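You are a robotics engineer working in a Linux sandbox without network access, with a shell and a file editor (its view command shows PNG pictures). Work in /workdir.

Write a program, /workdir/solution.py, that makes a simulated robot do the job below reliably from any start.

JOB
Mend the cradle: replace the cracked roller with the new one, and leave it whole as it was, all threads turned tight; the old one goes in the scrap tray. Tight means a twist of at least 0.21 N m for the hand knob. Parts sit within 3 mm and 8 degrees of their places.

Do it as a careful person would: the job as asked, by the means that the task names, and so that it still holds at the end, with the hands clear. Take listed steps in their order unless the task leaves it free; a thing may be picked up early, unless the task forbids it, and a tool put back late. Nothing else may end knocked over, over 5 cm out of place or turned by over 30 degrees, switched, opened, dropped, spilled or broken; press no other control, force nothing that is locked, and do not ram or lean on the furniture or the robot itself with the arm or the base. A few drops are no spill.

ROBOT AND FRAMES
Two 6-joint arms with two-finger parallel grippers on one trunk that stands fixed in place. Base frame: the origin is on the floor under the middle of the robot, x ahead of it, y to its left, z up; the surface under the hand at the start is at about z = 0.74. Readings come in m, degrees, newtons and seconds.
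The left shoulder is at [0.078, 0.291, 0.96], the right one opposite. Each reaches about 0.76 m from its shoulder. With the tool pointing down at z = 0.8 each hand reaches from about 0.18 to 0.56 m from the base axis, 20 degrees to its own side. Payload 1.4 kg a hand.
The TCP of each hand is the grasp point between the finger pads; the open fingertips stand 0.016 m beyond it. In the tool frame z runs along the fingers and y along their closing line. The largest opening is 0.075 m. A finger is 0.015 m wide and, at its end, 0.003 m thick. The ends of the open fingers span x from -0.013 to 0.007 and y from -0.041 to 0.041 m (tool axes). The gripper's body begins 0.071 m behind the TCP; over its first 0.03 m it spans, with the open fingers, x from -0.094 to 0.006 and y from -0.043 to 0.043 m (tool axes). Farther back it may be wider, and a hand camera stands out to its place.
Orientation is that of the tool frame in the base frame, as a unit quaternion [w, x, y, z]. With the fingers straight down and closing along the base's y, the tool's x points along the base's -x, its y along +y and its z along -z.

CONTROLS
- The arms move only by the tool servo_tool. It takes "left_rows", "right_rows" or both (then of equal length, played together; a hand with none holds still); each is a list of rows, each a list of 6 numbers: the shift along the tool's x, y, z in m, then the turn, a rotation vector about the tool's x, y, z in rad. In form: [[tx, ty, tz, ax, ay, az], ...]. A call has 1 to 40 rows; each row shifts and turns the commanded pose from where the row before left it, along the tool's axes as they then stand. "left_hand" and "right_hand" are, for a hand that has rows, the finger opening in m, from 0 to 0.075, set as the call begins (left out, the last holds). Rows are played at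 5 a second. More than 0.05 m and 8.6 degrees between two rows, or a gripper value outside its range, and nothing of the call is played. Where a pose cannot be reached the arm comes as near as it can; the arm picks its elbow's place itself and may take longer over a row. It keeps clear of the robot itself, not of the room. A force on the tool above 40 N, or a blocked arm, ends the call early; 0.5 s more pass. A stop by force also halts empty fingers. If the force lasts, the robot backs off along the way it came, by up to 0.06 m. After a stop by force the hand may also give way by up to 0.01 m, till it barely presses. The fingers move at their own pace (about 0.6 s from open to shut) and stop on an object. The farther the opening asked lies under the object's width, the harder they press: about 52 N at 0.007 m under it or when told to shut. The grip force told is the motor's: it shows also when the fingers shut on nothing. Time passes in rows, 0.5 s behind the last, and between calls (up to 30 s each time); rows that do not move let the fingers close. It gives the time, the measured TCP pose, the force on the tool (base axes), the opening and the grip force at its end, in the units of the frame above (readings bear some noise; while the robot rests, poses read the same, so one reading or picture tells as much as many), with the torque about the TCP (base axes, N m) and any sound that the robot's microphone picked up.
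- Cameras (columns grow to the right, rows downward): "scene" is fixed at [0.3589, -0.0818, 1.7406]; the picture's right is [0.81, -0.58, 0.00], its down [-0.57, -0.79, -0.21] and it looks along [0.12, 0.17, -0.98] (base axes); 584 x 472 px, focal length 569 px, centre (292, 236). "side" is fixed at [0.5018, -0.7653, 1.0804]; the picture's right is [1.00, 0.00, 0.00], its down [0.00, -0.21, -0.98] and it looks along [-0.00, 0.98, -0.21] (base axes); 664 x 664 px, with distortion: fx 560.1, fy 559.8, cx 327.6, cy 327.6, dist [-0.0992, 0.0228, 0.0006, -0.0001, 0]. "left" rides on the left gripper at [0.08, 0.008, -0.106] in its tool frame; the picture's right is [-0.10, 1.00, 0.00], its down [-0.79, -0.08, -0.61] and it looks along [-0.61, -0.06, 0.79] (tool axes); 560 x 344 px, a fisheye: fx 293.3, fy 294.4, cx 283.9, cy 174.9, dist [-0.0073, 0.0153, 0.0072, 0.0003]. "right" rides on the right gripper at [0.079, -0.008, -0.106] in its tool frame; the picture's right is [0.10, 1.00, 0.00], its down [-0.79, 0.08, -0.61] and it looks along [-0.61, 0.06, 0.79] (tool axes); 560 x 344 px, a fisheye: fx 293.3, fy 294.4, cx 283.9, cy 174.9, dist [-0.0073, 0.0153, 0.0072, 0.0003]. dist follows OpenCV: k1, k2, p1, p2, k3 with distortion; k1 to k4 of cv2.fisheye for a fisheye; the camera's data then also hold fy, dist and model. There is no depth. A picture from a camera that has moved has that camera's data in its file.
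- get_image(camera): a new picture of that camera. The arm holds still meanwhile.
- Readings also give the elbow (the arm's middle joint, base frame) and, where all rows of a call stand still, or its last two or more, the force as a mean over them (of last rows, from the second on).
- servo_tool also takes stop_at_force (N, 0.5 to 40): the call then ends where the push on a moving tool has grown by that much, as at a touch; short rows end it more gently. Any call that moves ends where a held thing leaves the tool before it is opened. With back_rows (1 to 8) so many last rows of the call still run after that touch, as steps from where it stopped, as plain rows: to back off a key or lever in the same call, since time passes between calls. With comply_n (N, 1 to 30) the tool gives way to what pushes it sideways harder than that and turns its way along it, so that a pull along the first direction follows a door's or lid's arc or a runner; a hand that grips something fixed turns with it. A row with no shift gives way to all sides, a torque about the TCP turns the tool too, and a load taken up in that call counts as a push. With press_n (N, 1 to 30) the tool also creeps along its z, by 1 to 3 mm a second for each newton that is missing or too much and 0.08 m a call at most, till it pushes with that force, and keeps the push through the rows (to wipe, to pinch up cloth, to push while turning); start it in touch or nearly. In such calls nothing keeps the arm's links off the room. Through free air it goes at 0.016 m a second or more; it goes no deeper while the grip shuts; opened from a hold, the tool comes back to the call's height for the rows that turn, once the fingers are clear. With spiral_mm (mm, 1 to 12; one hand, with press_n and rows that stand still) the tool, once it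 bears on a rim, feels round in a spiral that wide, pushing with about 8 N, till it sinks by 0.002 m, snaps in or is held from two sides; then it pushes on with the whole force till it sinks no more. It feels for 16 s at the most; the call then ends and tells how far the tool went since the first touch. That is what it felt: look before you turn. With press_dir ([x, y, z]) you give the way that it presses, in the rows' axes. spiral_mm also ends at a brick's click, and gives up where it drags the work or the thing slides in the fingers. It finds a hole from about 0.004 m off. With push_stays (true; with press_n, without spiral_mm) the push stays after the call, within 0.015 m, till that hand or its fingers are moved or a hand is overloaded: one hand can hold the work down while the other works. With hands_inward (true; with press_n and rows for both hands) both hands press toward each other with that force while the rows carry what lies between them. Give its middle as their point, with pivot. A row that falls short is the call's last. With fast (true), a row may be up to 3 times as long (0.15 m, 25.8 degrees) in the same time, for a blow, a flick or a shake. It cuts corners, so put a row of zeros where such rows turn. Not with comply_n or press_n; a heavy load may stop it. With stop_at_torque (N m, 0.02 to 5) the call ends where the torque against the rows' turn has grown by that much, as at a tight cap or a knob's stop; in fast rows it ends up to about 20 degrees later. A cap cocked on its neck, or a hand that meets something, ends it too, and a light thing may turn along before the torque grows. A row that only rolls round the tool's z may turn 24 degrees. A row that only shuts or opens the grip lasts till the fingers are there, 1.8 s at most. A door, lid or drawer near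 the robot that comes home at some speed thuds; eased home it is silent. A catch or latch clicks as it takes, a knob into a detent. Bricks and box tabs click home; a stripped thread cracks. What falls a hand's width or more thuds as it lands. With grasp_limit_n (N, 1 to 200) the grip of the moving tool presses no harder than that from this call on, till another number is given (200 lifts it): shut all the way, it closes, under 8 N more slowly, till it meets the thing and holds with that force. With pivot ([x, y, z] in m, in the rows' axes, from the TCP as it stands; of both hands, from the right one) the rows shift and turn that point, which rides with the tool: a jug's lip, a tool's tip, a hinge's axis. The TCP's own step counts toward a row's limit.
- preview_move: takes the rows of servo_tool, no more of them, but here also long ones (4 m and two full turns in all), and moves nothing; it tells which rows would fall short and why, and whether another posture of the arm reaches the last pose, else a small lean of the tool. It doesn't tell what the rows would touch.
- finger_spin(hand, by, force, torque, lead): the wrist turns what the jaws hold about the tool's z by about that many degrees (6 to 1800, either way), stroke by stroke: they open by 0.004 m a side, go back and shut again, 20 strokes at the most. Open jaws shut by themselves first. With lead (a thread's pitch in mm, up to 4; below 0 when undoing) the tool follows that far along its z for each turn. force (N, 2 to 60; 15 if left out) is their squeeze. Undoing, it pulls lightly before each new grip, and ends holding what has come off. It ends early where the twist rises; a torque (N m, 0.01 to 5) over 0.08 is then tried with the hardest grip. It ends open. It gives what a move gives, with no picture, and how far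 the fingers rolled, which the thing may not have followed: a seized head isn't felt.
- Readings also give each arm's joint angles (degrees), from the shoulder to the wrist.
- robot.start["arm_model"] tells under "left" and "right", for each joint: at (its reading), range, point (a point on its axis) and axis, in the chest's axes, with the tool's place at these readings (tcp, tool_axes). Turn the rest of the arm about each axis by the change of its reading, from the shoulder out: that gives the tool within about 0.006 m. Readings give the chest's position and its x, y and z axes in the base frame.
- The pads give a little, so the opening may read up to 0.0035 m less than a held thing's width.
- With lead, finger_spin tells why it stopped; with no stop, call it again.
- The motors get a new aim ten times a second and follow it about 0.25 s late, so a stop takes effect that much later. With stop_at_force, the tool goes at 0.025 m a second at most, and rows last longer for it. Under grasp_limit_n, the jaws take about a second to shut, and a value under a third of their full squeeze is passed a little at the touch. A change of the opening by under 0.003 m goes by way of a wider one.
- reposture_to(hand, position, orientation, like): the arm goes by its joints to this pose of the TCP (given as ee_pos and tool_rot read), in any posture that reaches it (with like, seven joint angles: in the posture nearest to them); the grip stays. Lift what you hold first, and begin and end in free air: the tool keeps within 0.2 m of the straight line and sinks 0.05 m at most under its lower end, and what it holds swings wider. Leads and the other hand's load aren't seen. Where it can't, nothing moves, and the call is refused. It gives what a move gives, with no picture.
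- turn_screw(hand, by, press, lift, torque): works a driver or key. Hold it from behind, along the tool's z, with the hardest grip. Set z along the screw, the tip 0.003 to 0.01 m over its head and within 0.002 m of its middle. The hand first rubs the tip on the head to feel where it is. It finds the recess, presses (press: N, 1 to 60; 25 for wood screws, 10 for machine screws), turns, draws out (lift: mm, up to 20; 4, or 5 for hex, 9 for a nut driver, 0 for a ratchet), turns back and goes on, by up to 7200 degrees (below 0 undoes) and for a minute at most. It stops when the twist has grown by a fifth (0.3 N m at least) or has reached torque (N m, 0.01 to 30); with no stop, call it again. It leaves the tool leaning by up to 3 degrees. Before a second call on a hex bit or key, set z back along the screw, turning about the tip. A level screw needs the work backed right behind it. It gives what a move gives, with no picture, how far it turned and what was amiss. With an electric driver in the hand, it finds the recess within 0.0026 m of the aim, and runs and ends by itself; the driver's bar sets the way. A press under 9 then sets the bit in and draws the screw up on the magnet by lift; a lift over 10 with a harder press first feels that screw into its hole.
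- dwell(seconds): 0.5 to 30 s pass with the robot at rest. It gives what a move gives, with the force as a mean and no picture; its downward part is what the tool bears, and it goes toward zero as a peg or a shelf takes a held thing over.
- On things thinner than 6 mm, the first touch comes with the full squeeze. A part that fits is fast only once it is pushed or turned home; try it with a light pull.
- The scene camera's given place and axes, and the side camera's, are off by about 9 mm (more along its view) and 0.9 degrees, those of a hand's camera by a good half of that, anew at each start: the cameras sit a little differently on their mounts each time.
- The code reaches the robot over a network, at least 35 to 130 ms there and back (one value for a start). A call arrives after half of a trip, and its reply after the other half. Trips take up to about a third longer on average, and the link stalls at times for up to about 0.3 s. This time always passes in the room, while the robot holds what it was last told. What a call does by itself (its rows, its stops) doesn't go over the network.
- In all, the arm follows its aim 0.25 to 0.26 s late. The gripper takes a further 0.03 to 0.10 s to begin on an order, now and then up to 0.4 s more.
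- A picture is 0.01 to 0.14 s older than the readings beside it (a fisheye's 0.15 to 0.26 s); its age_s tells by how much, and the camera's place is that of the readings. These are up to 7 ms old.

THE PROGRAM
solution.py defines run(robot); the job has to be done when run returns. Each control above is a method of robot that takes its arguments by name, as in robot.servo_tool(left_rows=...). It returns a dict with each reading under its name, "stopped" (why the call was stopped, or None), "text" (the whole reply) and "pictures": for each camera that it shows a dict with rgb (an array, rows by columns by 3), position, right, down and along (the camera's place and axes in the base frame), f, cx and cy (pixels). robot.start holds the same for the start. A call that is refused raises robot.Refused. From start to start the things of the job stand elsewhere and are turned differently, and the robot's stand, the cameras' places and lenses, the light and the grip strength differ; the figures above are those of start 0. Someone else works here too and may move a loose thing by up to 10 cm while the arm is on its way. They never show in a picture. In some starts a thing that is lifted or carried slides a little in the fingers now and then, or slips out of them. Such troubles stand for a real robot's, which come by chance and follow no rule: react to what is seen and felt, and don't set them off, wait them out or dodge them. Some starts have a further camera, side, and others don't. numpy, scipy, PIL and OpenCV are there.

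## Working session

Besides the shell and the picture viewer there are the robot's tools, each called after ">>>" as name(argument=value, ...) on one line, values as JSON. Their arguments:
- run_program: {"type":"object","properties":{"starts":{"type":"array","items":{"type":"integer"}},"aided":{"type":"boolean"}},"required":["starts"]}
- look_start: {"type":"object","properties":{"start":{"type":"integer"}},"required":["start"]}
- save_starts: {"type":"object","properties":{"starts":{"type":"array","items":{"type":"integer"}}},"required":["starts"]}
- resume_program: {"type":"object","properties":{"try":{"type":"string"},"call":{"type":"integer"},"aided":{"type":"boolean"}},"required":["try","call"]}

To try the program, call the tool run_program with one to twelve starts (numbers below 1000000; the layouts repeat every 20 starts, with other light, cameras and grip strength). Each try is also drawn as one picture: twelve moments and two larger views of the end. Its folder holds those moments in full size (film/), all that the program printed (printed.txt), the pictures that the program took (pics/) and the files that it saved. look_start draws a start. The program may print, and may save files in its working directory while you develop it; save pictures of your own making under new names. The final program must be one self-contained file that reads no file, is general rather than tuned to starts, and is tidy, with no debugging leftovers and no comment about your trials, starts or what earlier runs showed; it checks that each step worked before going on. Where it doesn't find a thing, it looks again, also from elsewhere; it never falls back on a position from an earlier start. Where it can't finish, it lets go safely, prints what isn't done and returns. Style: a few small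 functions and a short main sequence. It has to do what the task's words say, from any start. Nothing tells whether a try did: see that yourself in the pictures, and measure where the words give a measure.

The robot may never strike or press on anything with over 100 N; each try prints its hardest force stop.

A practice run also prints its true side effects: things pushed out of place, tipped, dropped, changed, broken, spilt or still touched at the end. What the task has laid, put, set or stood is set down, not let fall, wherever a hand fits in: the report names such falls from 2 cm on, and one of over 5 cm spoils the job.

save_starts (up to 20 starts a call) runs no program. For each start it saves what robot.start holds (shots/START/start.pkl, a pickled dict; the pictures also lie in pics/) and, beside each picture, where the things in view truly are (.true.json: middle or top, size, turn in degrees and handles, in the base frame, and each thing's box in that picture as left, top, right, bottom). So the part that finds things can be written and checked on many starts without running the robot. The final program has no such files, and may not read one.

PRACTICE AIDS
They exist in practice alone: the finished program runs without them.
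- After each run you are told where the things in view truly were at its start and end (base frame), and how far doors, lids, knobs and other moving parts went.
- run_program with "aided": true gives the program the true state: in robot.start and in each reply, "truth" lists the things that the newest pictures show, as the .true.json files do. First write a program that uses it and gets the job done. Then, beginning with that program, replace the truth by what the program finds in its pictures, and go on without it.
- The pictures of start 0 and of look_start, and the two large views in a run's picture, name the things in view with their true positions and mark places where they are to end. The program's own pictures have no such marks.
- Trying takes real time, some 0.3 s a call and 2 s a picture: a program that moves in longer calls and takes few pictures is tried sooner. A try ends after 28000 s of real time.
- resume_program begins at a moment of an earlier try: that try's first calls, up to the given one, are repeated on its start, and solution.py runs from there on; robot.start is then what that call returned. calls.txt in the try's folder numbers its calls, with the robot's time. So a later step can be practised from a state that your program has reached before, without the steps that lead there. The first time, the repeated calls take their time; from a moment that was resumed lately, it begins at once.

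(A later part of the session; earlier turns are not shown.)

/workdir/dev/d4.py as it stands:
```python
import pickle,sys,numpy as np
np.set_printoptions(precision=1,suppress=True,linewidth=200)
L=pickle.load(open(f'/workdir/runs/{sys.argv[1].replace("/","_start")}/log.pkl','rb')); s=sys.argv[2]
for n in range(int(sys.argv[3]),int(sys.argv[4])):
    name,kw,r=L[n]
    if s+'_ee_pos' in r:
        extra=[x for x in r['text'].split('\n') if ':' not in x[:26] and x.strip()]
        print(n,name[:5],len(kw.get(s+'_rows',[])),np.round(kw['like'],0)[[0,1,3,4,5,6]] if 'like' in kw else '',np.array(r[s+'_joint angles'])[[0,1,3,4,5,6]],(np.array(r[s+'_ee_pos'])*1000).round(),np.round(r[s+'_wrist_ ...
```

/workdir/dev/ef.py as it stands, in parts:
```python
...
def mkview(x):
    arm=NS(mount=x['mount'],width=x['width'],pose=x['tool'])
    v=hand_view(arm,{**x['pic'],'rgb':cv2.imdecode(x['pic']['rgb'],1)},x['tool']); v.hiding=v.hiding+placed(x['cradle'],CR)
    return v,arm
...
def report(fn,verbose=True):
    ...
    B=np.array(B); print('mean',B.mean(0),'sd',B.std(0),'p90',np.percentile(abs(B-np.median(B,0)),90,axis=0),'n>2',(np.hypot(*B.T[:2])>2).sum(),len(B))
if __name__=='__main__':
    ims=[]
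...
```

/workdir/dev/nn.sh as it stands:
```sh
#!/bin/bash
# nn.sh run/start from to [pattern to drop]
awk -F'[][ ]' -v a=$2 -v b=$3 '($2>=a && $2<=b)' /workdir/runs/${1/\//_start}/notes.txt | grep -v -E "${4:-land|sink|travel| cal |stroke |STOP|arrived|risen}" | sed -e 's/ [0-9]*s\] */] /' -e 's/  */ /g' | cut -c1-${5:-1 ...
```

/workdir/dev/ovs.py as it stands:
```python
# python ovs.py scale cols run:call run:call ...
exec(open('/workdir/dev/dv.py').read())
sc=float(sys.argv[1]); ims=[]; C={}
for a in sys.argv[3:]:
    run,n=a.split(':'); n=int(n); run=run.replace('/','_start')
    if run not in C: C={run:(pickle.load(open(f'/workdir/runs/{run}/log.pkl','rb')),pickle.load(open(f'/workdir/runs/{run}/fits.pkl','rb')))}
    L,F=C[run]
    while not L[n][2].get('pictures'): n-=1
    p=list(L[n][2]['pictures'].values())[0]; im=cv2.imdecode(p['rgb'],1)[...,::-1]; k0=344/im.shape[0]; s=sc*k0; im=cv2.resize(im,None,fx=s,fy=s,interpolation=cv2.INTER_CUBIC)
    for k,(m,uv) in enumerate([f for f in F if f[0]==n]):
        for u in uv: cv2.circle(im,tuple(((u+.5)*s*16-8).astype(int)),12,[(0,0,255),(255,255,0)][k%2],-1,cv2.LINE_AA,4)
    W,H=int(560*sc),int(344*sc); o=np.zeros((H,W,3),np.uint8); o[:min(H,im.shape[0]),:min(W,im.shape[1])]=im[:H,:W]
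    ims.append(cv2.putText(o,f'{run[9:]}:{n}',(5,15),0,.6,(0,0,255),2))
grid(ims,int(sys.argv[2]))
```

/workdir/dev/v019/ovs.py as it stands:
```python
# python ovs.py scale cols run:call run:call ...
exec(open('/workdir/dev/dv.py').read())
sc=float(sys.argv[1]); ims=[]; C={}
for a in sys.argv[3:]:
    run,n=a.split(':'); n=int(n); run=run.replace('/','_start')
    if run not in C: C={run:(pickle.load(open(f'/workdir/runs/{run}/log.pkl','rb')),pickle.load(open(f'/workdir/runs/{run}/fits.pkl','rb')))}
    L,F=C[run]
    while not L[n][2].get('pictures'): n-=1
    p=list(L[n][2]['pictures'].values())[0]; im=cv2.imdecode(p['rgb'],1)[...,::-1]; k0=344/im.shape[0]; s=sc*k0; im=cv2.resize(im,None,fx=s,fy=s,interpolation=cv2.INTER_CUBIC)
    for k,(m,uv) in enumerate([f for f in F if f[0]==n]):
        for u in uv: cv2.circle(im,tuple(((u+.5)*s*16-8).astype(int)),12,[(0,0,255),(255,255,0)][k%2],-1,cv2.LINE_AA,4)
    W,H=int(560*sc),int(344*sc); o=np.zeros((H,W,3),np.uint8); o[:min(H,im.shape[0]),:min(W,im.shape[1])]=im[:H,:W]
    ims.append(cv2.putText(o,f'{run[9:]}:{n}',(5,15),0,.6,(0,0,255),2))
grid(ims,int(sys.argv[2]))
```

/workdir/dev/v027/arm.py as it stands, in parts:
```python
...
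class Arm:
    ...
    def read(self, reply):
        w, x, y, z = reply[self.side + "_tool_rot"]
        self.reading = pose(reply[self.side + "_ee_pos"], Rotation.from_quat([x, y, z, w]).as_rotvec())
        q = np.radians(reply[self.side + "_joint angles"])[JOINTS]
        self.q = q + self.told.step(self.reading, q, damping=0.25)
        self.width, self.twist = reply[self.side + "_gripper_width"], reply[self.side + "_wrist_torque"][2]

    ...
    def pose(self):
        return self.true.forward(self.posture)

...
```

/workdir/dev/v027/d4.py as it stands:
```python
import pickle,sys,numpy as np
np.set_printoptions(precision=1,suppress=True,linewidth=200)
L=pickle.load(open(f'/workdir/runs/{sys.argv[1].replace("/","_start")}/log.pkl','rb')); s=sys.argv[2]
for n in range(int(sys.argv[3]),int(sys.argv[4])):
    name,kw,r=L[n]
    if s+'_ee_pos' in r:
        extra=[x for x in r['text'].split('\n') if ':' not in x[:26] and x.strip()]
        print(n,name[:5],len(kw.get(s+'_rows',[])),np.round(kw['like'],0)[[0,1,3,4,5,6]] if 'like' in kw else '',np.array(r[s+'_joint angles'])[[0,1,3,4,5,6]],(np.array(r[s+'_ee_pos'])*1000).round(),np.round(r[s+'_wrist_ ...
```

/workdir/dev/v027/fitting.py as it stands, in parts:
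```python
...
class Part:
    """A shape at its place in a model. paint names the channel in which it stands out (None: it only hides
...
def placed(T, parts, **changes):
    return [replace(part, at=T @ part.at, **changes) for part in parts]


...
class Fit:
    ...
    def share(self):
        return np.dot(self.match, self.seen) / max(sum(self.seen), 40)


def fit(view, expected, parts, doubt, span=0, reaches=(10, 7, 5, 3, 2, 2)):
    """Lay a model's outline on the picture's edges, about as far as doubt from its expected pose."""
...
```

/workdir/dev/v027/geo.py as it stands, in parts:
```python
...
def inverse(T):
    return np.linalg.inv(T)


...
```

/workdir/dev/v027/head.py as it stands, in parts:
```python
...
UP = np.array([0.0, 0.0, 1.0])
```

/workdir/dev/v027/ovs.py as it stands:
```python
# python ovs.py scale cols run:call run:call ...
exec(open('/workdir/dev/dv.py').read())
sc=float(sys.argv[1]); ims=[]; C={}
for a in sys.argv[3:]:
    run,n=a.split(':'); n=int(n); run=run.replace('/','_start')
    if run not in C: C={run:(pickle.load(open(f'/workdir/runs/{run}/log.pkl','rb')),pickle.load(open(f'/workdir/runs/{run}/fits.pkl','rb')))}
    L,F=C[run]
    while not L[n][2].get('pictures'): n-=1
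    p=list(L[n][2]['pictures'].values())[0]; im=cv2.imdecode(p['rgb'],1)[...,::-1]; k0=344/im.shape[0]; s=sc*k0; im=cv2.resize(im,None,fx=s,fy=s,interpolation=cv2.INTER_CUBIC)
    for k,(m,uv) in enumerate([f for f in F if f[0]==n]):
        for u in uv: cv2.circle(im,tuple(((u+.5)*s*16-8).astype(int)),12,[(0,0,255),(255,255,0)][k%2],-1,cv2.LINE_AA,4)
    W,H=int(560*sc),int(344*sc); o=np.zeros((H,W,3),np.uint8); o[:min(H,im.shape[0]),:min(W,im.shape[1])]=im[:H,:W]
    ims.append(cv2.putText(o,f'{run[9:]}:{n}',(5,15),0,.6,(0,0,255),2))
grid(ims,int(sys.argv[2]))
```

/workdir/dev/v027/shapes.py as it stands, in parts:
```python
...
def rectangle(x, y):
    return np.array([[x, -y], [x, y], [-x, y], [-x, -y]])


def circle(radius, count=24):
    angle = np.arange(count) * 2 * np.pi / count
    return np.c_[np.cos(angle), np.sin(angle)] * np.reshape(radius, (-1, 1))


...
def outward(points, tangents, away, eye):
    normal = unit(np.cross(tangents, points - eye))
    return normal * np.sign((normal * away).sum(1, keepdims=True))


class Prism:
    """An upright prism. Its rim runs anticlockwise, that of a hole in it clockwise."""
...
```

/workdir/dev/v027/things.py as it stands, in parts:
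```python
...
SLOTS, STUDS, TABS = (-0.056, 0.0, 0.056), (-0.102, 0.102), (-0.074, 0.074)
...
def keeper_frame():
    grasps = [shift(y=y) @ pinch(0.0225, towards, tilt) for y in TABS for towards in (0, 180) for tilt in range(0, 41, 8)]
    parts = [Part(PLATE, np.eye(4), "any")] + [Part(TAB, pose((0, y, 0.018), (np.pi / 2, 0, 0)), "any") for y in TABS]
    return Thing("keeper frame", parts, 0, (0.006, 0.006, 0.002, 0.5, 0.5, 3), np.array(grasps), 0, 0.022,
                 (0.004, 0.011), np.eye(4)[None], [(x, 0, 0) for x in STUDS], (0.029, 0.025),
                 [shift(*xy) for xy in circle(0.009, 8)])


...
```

View /workdir/v/a.png

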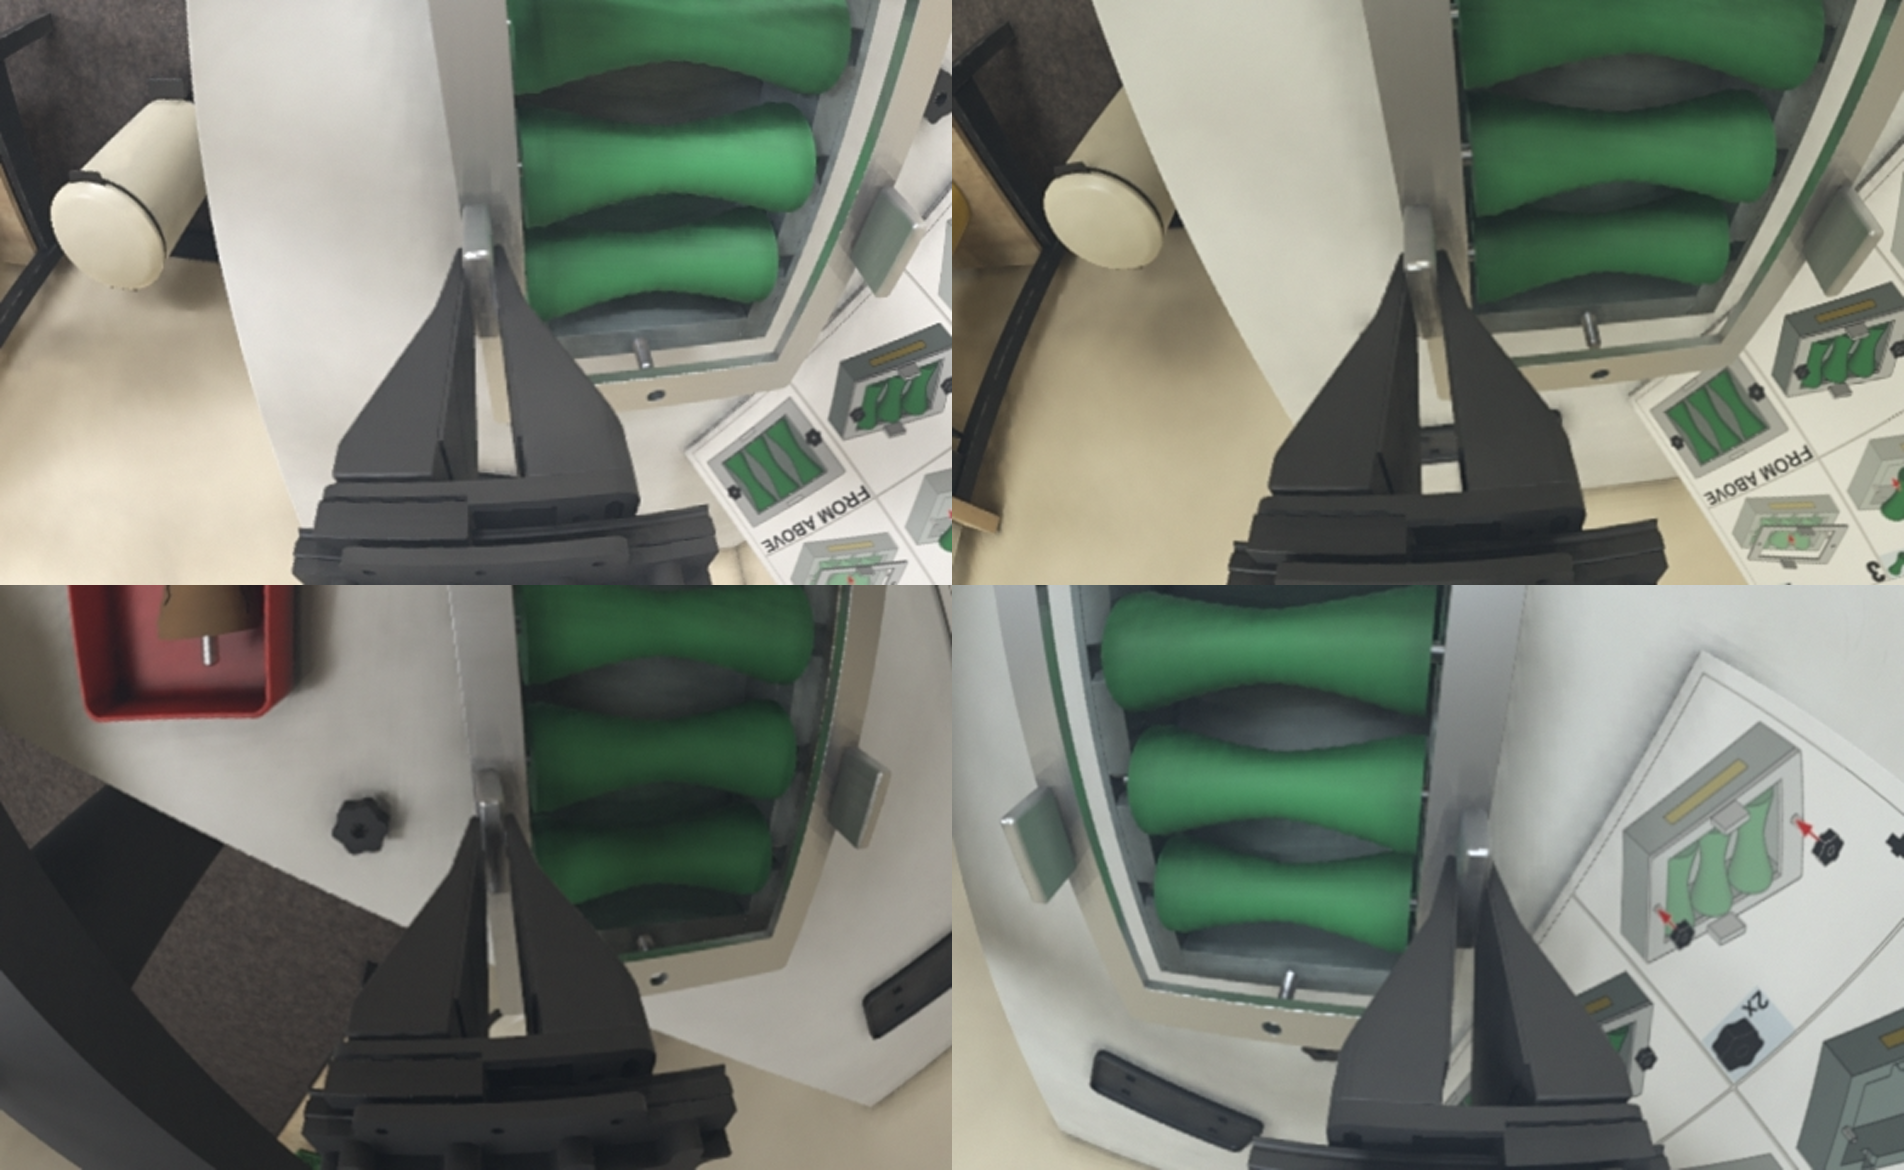

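```bash
cd /workdir/dev; cat > ef2.py <<'E'
exec(open('/workdir/dev/ef.py').read().split("if __name__")[0])
class P2(Prism):
    def outline(self, eye):
        side = np.cross(self.tangents, UP); facing = ((eye - self.points) * side).sum(1) > 0; found=[]
        for z,on in ((self.box[1,2],np.ones(len(side),bool)),(self.box[0,2],facing)):
            p=self.points[on]+z*UP; found.append((p,outward(p,self.tangents[on],side[on],eye)))
        return tuple(np.vstack(x) for x in zip(*found))
F=keeper_frame().parts
rims=[rectangle(0.114, 0.08), rectangle(0.0858, 0.0613)[::-1]]; holes=[circle(.0046,24)[::-1]+[x,0] for x in STUDS]
M={'old':F,'both':[Part(P2(rims,0,.006),np.eye(4),'any')]+F[1:],'holes':[Part(Prism(rims+holes,0,.006,top_only=True),np.eye(4),'any')]+F[1:],
   'all':[Part(P2(rims+holes,0,.006),np.eye(4),'any')]+F[1:]}
doubt=(0.003, 0.0007, 0.003, 2, 4, 1)
VC={}
def variant(model,reachs,doubt=doubt):
    def fn(x,at):
        k=(x['run'],x['n'])
        if k not in VC: VC[k]=mkview(x)
        v,arm=VC[k]
        f=max((fit(v,arm.pose,placed(at,M[model]),doubt,reaches=r) for r in reachs),key=Fit.share)
        return inverse(arm.pose)@f.pose@at,f.share()
    return fn
W,Nr=(10,7,5,3,2,2),(4,3,2,2)
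if __name__=='__main__':
  for m in sys.argv[1:]:
    for r in ([W],[Nr],[W,Nr]):
        print(m,r,end=' '); report(variant(m,r),False)
E
export OMP_NUM_THREADS=1 OPENBLAS_NUM_THREADS=1; (python ef2.py old both > /tmp/a.txt &) ; python ef2.py holes all; sleep 3; cat /tmp/a.txt
```

```text
holes [(10, 7, 5, 3, 2, 2)] mean [0.8  0.08 0.92] sd [2.27 1.06 2.47] p90 [2.74 1.76 2.25] n>2 33 101
holes [(4, 3, 2, 2)] mean [ 0.33  0.12 -0.3 ] sd [1.16 1.04 3.29] p90 [1.57 1.89 1.39] n>2 17 101
holes [(10, 7, 5, 3, 2, 2), (4, 3, 2, 2)] mean [0.39 0.12 0.14] sd [1.31 1.03 2.06] p90 [1.73 1.89 1.32] n>2 20 101
all [(10, 7, 5, 3, 2, 2)] mean [ 0.19  0.03 -0.34] sd [1.24 0.98 3.71] p90 [1.95 1.56 1.54] n>2 19 101
all [(4, 3, 2, 2)] mean [ 0.09  0.14 -0.61] sd [1.28 1.06 3.87] p90 [1.9  1.66 2.14] n>2 21 101
all [(10, 7, 5, 3, 2, 2), (4, 3, 2, 2)] mean [ 0.06  0.14 -0.36] sd [1.19 1.02 3.62] p90 [1.89 1.67 1.45] n>2 17 101
old [(10, 7, 5, 3, 2, 2)] mean [0.65 0.03 0.8 ] sd [2.78 1.12 3.76] p90 [5.45 1.99 3.55] n>2 44 101
old [(4, 3, 2, 2)] mean [ 0.46  0.1  -0.28] sd [1.19 1.05 2.93] p90 [1.62 1.87 1.31] n>2 20 101
old [(10, 7, 5, 3, 2, 2), (4, 3, 2, 2)] mean [ 0.84  0.15 -0.28] sd [2.   1.06 3.28] p90 [1.9  1.85 1.36] n>2 23 101
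both [(10, 7, 5, 3, 2, 2)] mean [ 0.33 -0.03 -0.29] sd [1.45 1.05 3.74] p90 [2.06 1.72 1.8 ] n>2 22 101
both [(4, 3, 2, 2)] mean [ 0.14  0.08 -0.76] sd [1.33 1.06 3.82] p90 [2.05 1.69 2.66] n>2 22 101
both [(10, 7, 5, 3, 2, 2), (4, 3, 2, 2)] mean [ 0.14  0.14 -0.41] sd [1.19 1.03 3.63] p90 [1.85 1.7  1.44] n>2 18 101
```

```bash
cd /workdir/dev; cat > ef3.py <<'E'
exec(open('/workdir/dev/ef2.py').read().split("if __name__")[0])
slides=[pose((x, 0, z), (0, np.radians(angle), 0)) for x, z, angle in product((0, -0.008, 0.008), (0, 0.006), (0, -8, 8, -16, 16, -26, 26))]
def prod(model,first=Nr,limit=.8,bonus=.08,second=W):
    def fn(x,at):
        k=(x['run'],x['n'])
        if k not in VC: VC[k]=mkview(x)
        v,arm=VC[k]; P=placed(at,M[model])
        a=fit(v,arm.pose,P,doubt,reaches=first)
        o=[fit(v,arm.pose@g,P,doubt,reaches=second) for g in slides if a.share()<limit]
        f=max([a]+o,key=lambda f:f.share()+bonus*(f is a))
        return inverse(arm.pose)@f.pose@at,f.share()
    return fn
if __name__=='__main__': report(prod(sys.argv[1]))
E
export OMP_NUM_THREADS=1 OPENBLAS_NUM_THREADS=1; (python ef3.py holes > /tmp/a.txt &) ; time python ef3.py all; sleep 20; cat /tmp/a.txt
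```

```text
Traceback (most recent call last):
  File "/workdir/dev/ef3.py", line 1, in <module>
    exec(open('/workdir/dev/ef2.py').read().split("if __name__")[0])
    ~~~~^^^^^^^^^^^^^^^^^^^^^^^^^^^^^^^^^^^^^^^^^^^^^^^^^^^^^^^^^^^^
  File "<string>", line 1
    exec(open('/workdir/dev/ef.py').read().split("
                                                 ^
SyntaxError: unterminated string literal (detected at line 1)
Traceback (most recent call last):
  File "/workdir/dev/ef3.py", line 1, in <module>
    exec(open('/workdir/dev/ef2.py').read().split("if __name__")[0])
    ~~~~^^^^^^^^^^^^^^^^^^^^^^^^^^^^^^^^^^^^^^^^^^^^^^^^^^^^^^^^^^^^
  File "<string>", line 1
    exec(open('/workdir/dev/ef.py').read().split("
                                                 ^
SyntaxError: unterminated string literal (detected at line 1)

real	0m0.030s
user	0m0.019s
sys	0m0.007s
```

```bash
cd /workdir/dev; sed -i '1s/.*/exec(open("\/workdir\/dev\/ef2.py").read().rsplit("if __name__",1)[0])/' ef3.py
export OMP_NUM_THREADS=1 OPENBLAS_NUM_THREADS=1; python ef3.py holes > /tmp/a.txt & python ef3.py all; wait; cat /tmp/a.txt
```

```text
020 0   -0.5/-0.4/ 0.8 0.90 | -0.8/ 1.2/ 0.2 0.94 | -0.6/ 1.1/ 0.9 0.94 | -1.2/ 0.6/ 0.5 0.94 | -0.3/ 0.6/-0.2 0.94 |  0.7/ 1.1/ 0.2 0.92
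020 13   0.1/ 0.1/-0.3 0.93 | -0.2/ 0.1/ 0.8 0.91 |  0.5/ 1.5/-0.1 0.93 |  1.3/ 1.6/-0.7 0.95 |  0.8/ 2.9/-0.6 0.75
021 13  -0.6/ 0.3/ 0.4 0.93 | -0.8/ 0.6/ 0.6 0.92 | -1.3/ 0.1/ 0.0 0.93 | -0.8/ 0.6/ 0.4 0.96 | -0.5/ 1.6/-0.1 0.94 | -0.6/ 0.8/ 0.3 0.92
021 18   0.5/ 0.1/ 0.7 0.89 | -0.9/-0.9/ 1.8 0.91 | -0.1/-0.0/ 1.2 0.93 |  0.0/-0.2/ 1.4 0.87 |  5.6/ 0.2/ 0.9 0.85 | -0.7/ 0.6/ 0.7 0.94
021 18  15.5/-0.6/-11.4 0.47 |  0.2/ 0.8/ 1.6 0.91 | -0.7/ 0.5/ 1.4 0.88 | -1.4/-0.1/ 1.1 0.76
023 37   0.0/ 0.5/-0.0 0.80 |  0.3/-0.2/ 0.2 0.92 |  0.6/ 0.1/ 0.5 0.92 | -0.1/ 0.6/ 1.1 0.89 |  2.0/-0.3/-0.7 0.90 |  0.7/ 0.9/ 1.3 0.91
023 37  -1.2/ 1.1/ 1.7 0.88 | -0.9/ 2.3/ 1.6 0.90 | -0.6/ 1.8/ 1.1 0.87 | -0.2/ 1.8/ 0.8 0.85 |  0.2/-0.2/-0.2 0.91 |  0.1/ 2.7/ 1.1 0.85
028 102  0.5/-1.0/-0.9 0.91 |  0.4/-0.3/-0.2 0.91 |  0.1/-1.5/-0.4 0.92 |  0.4/-2.5/-1.3 0.91 |  0.3/-2.0/-1.0 0.87 |  0.4/-1.3/-0.5 0.91
028 103 -0.3/ 0.2/-0.1 0.92 | -0.9/-0.2/-1.4 0.90 | -0.4/-0.3/-1.4 0.92 | -0.5/-0.1/ 0.4 0.92 | -0.0/-0.7/-1.0 0.75
028 105 -1.9/-1.2/ 1.3 0.90 | -1.4/-0.6/ 1.2 0.92 | -1.5/ 0.3/ 1.1 0.92 | -1.0/ 0.5/ 1.1 0.75
028 106 -1.4/-0.2/ 0.5 0.85 | -1.4/-0.4/ 0.9 0.85 | -1.9/-0.4/ 0.4 0.91 |  0.1/-1.5/-0.3 0.87 |  0.7/-1.8/-0.5 0.91 | -1.7/ 0.0/ 1.0 0.88
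028 106 -1.6/-0.7/-0.6 0.89 | -1.9/-0.8/ 1.0 0.86 | -1.8/-0.2/ 1.1 0.85 | -0.3/-1.7/ 0.1 0.88 | -0.6/-2.0/-0.8 0.90 | -2.3/-1.3/ 0.5 0.89
028 112 -0.1/ 0.0/-0.0 0.90 | -0.4/ 0.5/ 1.0 0.93 | -0.3/-0.3/ 0.9 0.92 | -0.6/ 0.2/ 0.6 0.70
028 114  1.9/ 0.9/ 0.3 0.88 |  1.8/ 0.8/ 0.4 0.87 |  2.2/ 1.0/ 0.3 0.89
028 114  1.9/ 0.1/ 0.7 0.90 |  1.9/ 0.6/ 0.7 0.87 |  1.9/ 1.6/ 0.7 0.89
028 115 -0.3/-0.2/ 0.5 0.93 |  1.3/ 0.8/-0.4 0.95 |  0.3/ 1.0/ 0.3 0.95 |  1.0/ 0.9/ 1.2 0.76
028 116  0.2/-0.5/ 1.9 0.89 | -0.1/-1.0/ 1.6 0.91 | -0.1/-0.7/ 1.4 0.91 | -0.2/-0.7/ 1.3 0.92 |  0.4/-0.4/ 1.6 0.78
028 117  0.1/ 0.6/ 0.6 0.85 | -0.1/ 0.7/ 0.1 0.87 |  0.1/ 0.6/ 0.3 0.87 | -0.2/-0.0/ 0.3 0.88 |  0.6/ 0.9/ 0.6 0.86 |  0.0/ 1.0/ 0.3 0.89
028 117  0.0/ 0.4/ 0.6 0.86 |  0.7/-0.7/ 0.0 0.87 |  0.3/-0.8/ 0.7 0.88 |  2.5/-2.1/-1.2 0.91 |  2.1/-0.8/-1.0 0.84 |  0.0/ 0.7/ 1.3 0.87
028 118  0.7/ 0.1/ 1.1 0.93 |  1.2/ 0.7/ 0.4 0.96 |  0.4/ 0.8/ 0.3 0.96 |  1.2/ 1.3/-0.7 0.82
mean [0.16 0.12 0.3 ] sd [1.91 1.01 1.4 ] p90 [1.91 1.67 1.36] n>2 17 101
020 0    0.0/-0.4/ 0.7 0.89 | -0.4/ 1.2/ 0.2 0.92 | -0.3/ 1.2/ 0.9 0.92 | -1.0/ 0.6/ 0.5 0.92 | -0.1/ 0.6/-0.2 0.93 |  1.9/ 1.1/-0.0 0.91
020 13   0.3/ 0.2/-0.1 0.92 | -0.1/ 0.1/ 1.0 0.91 |  0.6/ 1.5/ 0.1 0.93 |  1.4/ 1.6/-0.6 0.95 |  0.9/ 2.9/-0.5 0.83
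021 13  -0.5/ 0.4/ 0.5 0.93 | -0.7/ 0.7/ 0.7 0.91 | -1.1/ 0.1/ 0.1 0.93 | -0.6/ 0.6/ 0.5 0.94 | -0.4/ 1.6/ 0.0 0.94 | -0.6/ 0.8/ 0.5 0.91
021 18   0.7/ 0.1/ 0.7 0.85 | -0.8/-0.8/ 1.9 0.88 |  0.0/ 0.0/ 1.3 0.90 |  0.0/-0.2/ 1.3 0.91 |  5.5/ 0.3/ 1.1 0.84 |  4.7/ 0.5/ 0.9 0.82
021 18  -0.5/-0.2/-14.9 0.45 |  3.1/ 1.1/ 0.0 0.89 | -0.4/ 0.6/ 1.2 0.88 | -1.3/-0.1/ 1.2 0.83
023 37  -0.6/ 1.0/ 0.9 0.81 |  0.4/-0.2/ 0.2 0.90 |  0.8/ 0.0/ 0.4 0.91 |  0.2/ 0.4/ 0.9 0.88 |  0.6/ 0.4/ 0.3 0.87 |  0.6/ 0.9/ 1.5 0.90
023 37  -1.0/ 0.9/ 1.4 0.87 | -0.7/ 2.2/ 1.4 0.90 | -1.3/ 2.4/ 1.9 0.86 | -0.6/ 2.0/ 1.3 0.86 | -3.2/-0.9/ 2.5 0.67 | -1.9/ 0.8/ 2.8 0.62
028 102  0.6/-1.0/-0.6 0.88 |  0.4/-0.2/ 0.2 0.86 |  0.1/-1.5/-0.2 0.91 |  0.4/-2.5/-1.3 0.90 |  0.2/-2.0/-0.6 0.88 |  0.4/-1.3/-0.3 0.89
028 103 -0.3/ 0.2/-0.1 0.91 | -1.0/ 0.2/ 0.1 0.88 | -0.4/ 0.1/ 0.2 0.88 | -0.5/-0.1/ 0.5 0.92 | -0.1/-0.5/-0.9 0.83
028 105 -1.6/-1.0/ 1.4 0.88 | -1.3/-0.5/ 1.3 0.90 | -1.3/ 0.4/ 1.1 0.91 | -0.9/ 0.5/ 1.2 0.83
028 106 -0.7/-0.1/ 0.4 0.83 | -0.9/-0.3/ 1.0 0.81 | -1.4/-0.4/ 0.5 0.88 |  1.2/-1.4/-0.2 0.86 |  1.2/-1.8/-0.4 0.88 |  0.6/-0.0/ 0.5 0.81
028 106 -0.5/-0.6/-0.8 0.86 | -1.5/-0.7/ 1.0 0.81 | -1.4/-0.2/ 1.1 0.83 |  1.0/-1.6/ 0.0 0.88 |  0.5/-1.8/-0.9 0.86 | -0.1/-1.3/ 0.1 0.84
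028 112 -0.0/ 0.0/ 0.3 0.86 | -0.4/ 0.5/ 1.1 0.89 | -0.2/-0.3/ 1.0 0.90 | -0.6/ 0.2/ 0.7 0.79
028 114  1.8/ 1.0/ 0.1 0.87 |  1.7/ 0.8/ 0.2 0.85 |  2.1/ 0.9/ 0.2 0.87
028 114  1.7/ 0.1/ 0.5 0.88 |  1.7/ 0.6/ 0.4 0.83 |  1.6/ 1.5/ 0.7 0.86
028 115  1.4/-0.1/ 0.1 0.94 |  1.4/ 0.9/-0.3 0.94 |  0.4/ 1.0/ 0.4 0.93 |  1.1/ 1.0/ 1.3 0.84
028 116 -0.0/-0.5/ 1.8 0.87 | -0.4/-1.1/ 1.5 0.90 | -0.3/-0.7/ 1.3 0.90 | -0.4/-0.7/ 1.3 0.90 |  0.3/-0.4/ 1.7 0.79
028 117  0.7/ 0.1/-0.1 0.85 |  0.5/ 0.2/-0.7 0.87 |  0.7/ 0.2/-0.4 0.88 |  0.4/-0.5/-0.4 0.88 |  0.5/ 0.1/-0.4 0.72 |  1.2/ 0.3/-0.5 0.85
028 117  0.5/ 0.1/-0.0 0.84 |  1.4/-1.2/-0.8 0.89 |  1.0/-1.4/-0.1 0.87 |  2.2/-1.9/-0.7 0.89 |  2.0/-0.7/-0.8 0.89 |  1.1/ 0.2/ 0.5 0.85
028 118  0.8/ 0.1/ 1.2 0.91 |  1.3/ 0.8/ 0.5 0.94 |  0.6/ 0.9/ 0.4 0.94 |  1.3/ 1.3/-0.6 0.90
mean [0.25 0.1  0.3 ] sd [1.25 0.98 1.72] p90 [1.69 1.63 1.26] n>2 18 101
```

```bash
cd /workdir/dev; ./nn.sh 028/117 560 672 "travel|arrived|risen|sync|look cradle|spiral" 150; python d4.py 028/117 left 608 616 | cut -c1-120;  python ovs.py 1.2 3 028/117:609 028/117:618 028/117:622 028/117:664 028/117:673 028/117:808
```

```text
[560] land [ 0.25 -0.54 0.21 -0.01 0.06 -0.05] q3 85
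[560] above [ 0.24 -0.54 19.21 -0.01 0.06 -0.05] true [-1.6 -1.3 17.5] yaw -1 tilt 4
[566] sink [4.15 8.02 3.42 3.08 0.23 0.3 ]
[568] hand new roller 0.78 33 [ 0.21 0.08 -0.2 0.25 0.17 0.2 ]
[568] down [0.18 1.7 ] true [-0.8 -0.6 -0.5] yaw -1 tilt 4
[571] put [-0.1 -1.4 -0.5] yaw -1 tilt 4
[571] STEP put_back
[571] plan carry the keeper frame to its place 2.1
[571] take keeper frame left [ 5.09 -74. 28.75] tool z [ 0.35 0.4 -0.85] | truth-me [ -6. -14.] yaw -0 foot 0.740 tilt 0
[579] look keeper frame 0.88 406 [-1.45 -0.56 -0.33 0.06 0.18 0.19]
[580] land [-4.2 0.14 -3.01 0.01 1.13 0.44] q3 144
[581] land [-1.81 -0.46 -1.3 0.05 0.46 0.01] q3 144
[584] look keeper frame 0.88 372 [ 1.19 0.09 0.24 -0. -0.04 -0.07]
[585] land [-2.08 -0.93 -0.62 -0.27 0.34 -0.15] q3 142
[586] land [ 1.37 1.67 0.07 0.09 -0.11 0. ] q3 141
[587] land [ 0.73 -0.29 -0.6 -0.06 0.06 -0.02] q3 141
[588] width 0.0075 | truth-me [ -5. -15.] yaw -0 foot 0.740 tilt 0
[590] land [-11.84 -3.4 -7.31 -0.41 2.62 -0.1 ] q3 140
[591] land [-3.17 -1.99 -1. -0.12 1.26 -0.1 ] q3 139
[595] hand keeper frame 0.90 247 [ 1.41 -1.05 -0.15 -0.35 -0.23 -0.2 ]
[595] lifted | truth-me [ -6. -12.] yaw -1 foot 0.766 tilt 2
[595] plan put the keeper frame there 1.1
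[601] hand keeper frame 0.84 246 [-0.58 0.26 -1.59 -0.38 0.33 0.63]
[602] land [ 0.15 2.34 -6.17 0.6 0.03 0.18] q3 60
[603] land [-0.55 0.85 -3.23 0.4 0.4 -0.01] q3 58
[605] hand keeper frame 0.69 249 [-5.08 -0.14 1.7 0.35 0.59 1.56]
[606] land [-0.75 2.07 -1.92 0.25 0.37 -0.18] q3 64
[607] land [-0.9 0.32 0.09 -0.02 0.2 0.04] q3 64
[609] hand keeper frame 0.88 246 [ 5.04 -0.03 -1.79 -0.48 -0.62 -1.5 ]
[610] land [ 0.99 -1.33 2.3 -0.14 -0.38 0.07] q3 60
[611] land [ 0.71 0.23 -1.22 0.01 0.07 0.09] q3 60
[611] above [ 0.77 0.16 23.83 0.01 0.07 0.09] true [-1.6 -1.3 23. ] yaw 0 tilt 0
[614] sink [2.51 1.45 0.78]
[618] hand keeper frame 0.79 247 [-3.44 -0.14 1.49 0.6 0.56 0.84]
[618] down [19.64 21.01] true [-2.2 -0.5 19. ] yaw 0 tilt 1
[619] STOP stopped in row 3 (left hand): it sank and bears again, or is held from two sides; the commanded pose is now the measured one
[622] hand keeper frame 0.70 258 [ 0.74 -0.31 -3.73 -2.99 5.86 0.5 ]
[622] down [12.8 18.55] true [ 0. 0. 17.] yaw 1 tilt 4
[628] hand keeper frame 0.65 262 [ 1.25 -0.7 1.86 0.94 1.17 0.13]
[629] land [-2.26 2.29 -6.49 0.51 0.67 0.15] q3 75
[630] land [-0.2 0.62 0.03 0.36 0.14 -0.15] q3 74
[632] hand keeper frame 0.63 264 [ 0.05 -0.17 0.89 0.33 0.37 -0.05]
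[633] land [-1.41 1. -1.87 0.1 0.35 0.05] q3 77
[635] hand keeper frame 0.68 261 [ 0.01 0.43 -1.41 -0.46 -0.21 0.12]
[636] land [ 1.81 -0.24 5.64 -0.29 -0.43 -0.17] q3 76
[637] land [-0.39 -1.26 1.48 -0.27 -0.14 -0.21] q3 76
[638] land [ 0.48 0.39 0.82 0.02 -0.18 0.23] q3 76
[638] above [ 0.8 0.22 25.67 0.02 -0.18 0.23] true [-1.6 -1.3 28. ] yaw 0 tilt 3
[641] sink [6.6 0.2 0.65]
[644] hand keeper frame 0.71 261 [-0.02 0.1 -0.77 -0.05 -0.26 0.1 ]
[644] down [19.48 19.33] true [-1.6 -1.3 21. ] yaw 0 tilt 3
[648] hand keeper frame 0.70 247 [-1.09 1. -3.53 -0.66 2.11 0.74]
[648] down [5.67 8.18] true [ 0.6 -0.8 7. ] yaw 0 tilt 4
[655] hand keeper frame 0.69 267 [ 0.51 -0.75 2.07 0.05 -0.01 -0.47]
[656] land [-2.64 0.05 -3.25 0.18 0.39 0.02] q3 80
[657] land [ 0.33 0.64 0.02 0.14 -0.08 -0.04] q3 79
[660] hand keeper frame 0.66 267 [ 0.99 -0.09 1.81 0.95 1.2 -0.67]
[661] land [ 0.72 1.43 -3.38 0.08 0.2 -0.13] q3 82
[662] land [-0.76 1.03 1.45 0.23 0.17 0.12] q3 82
[665] hand keeper frame 0.71 272 [ 1.47 0.58 0.88 0.91 0.94 -1.16]
[666] land [ 0.15 -0.54 -0.68 -0.03 0.05 0.02] q3 84
[666] above [-2.98 1.94 24.4 -0.03 0.05 0.02] true [ 1.6 1.3 26. ] yaw 0 tilt 3
[669] sink [1.89 1.22 0.66]
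[672] hand keeper frame 0.89 265 [-1.18 0.35 -1.75 0.45 -1.91 -0.52]
[672] down [28.47 20.8 ] true [ 1.6 1.3 24. ] yaw 0 tilt 3
608 dwell 0  [33.5 51.1 64.5 30.4 86.6 -7.5] [534. -19. 851.] [-1.  1. -1.]  
610 servo 7  [33.6 53.4 60.2 32.4 86.4 -9. ] [540. -24. 851.] [ 1. -0. -2.]  left joints allow a turn about the tool's z
611 servo 9  [33.5 53.8 60.2 32.5 86.2 -9.1] [540. -22. 847.] [-1.  1. -1.]  left joints allow a turn about the tool's z
612 servo 2  [33.5 54.  60.4 32.  86.2 -9. ] [540. -23. 844.] [ 0. -1. -2.]  left joints allow a turn about the tool's z
613 servo 2  [33.5 54.1 60.5 31.7 86.2 -8.9] [540. -23. 843.] [-3.  3.  1.]  left joints allow a turn about the tool's z
614 servo 2  [33.5 54.2 60.5 31.6 86.2 -8.9] [540. -23. 842.] [-2.  2.  2.]  left joints allow a turn about the tool's z
615 dwell 0  [33.5 54.2 60.5 31.6 86.2 -8.9] [540. -23. 842.] [-1.  1.  1.]  
```

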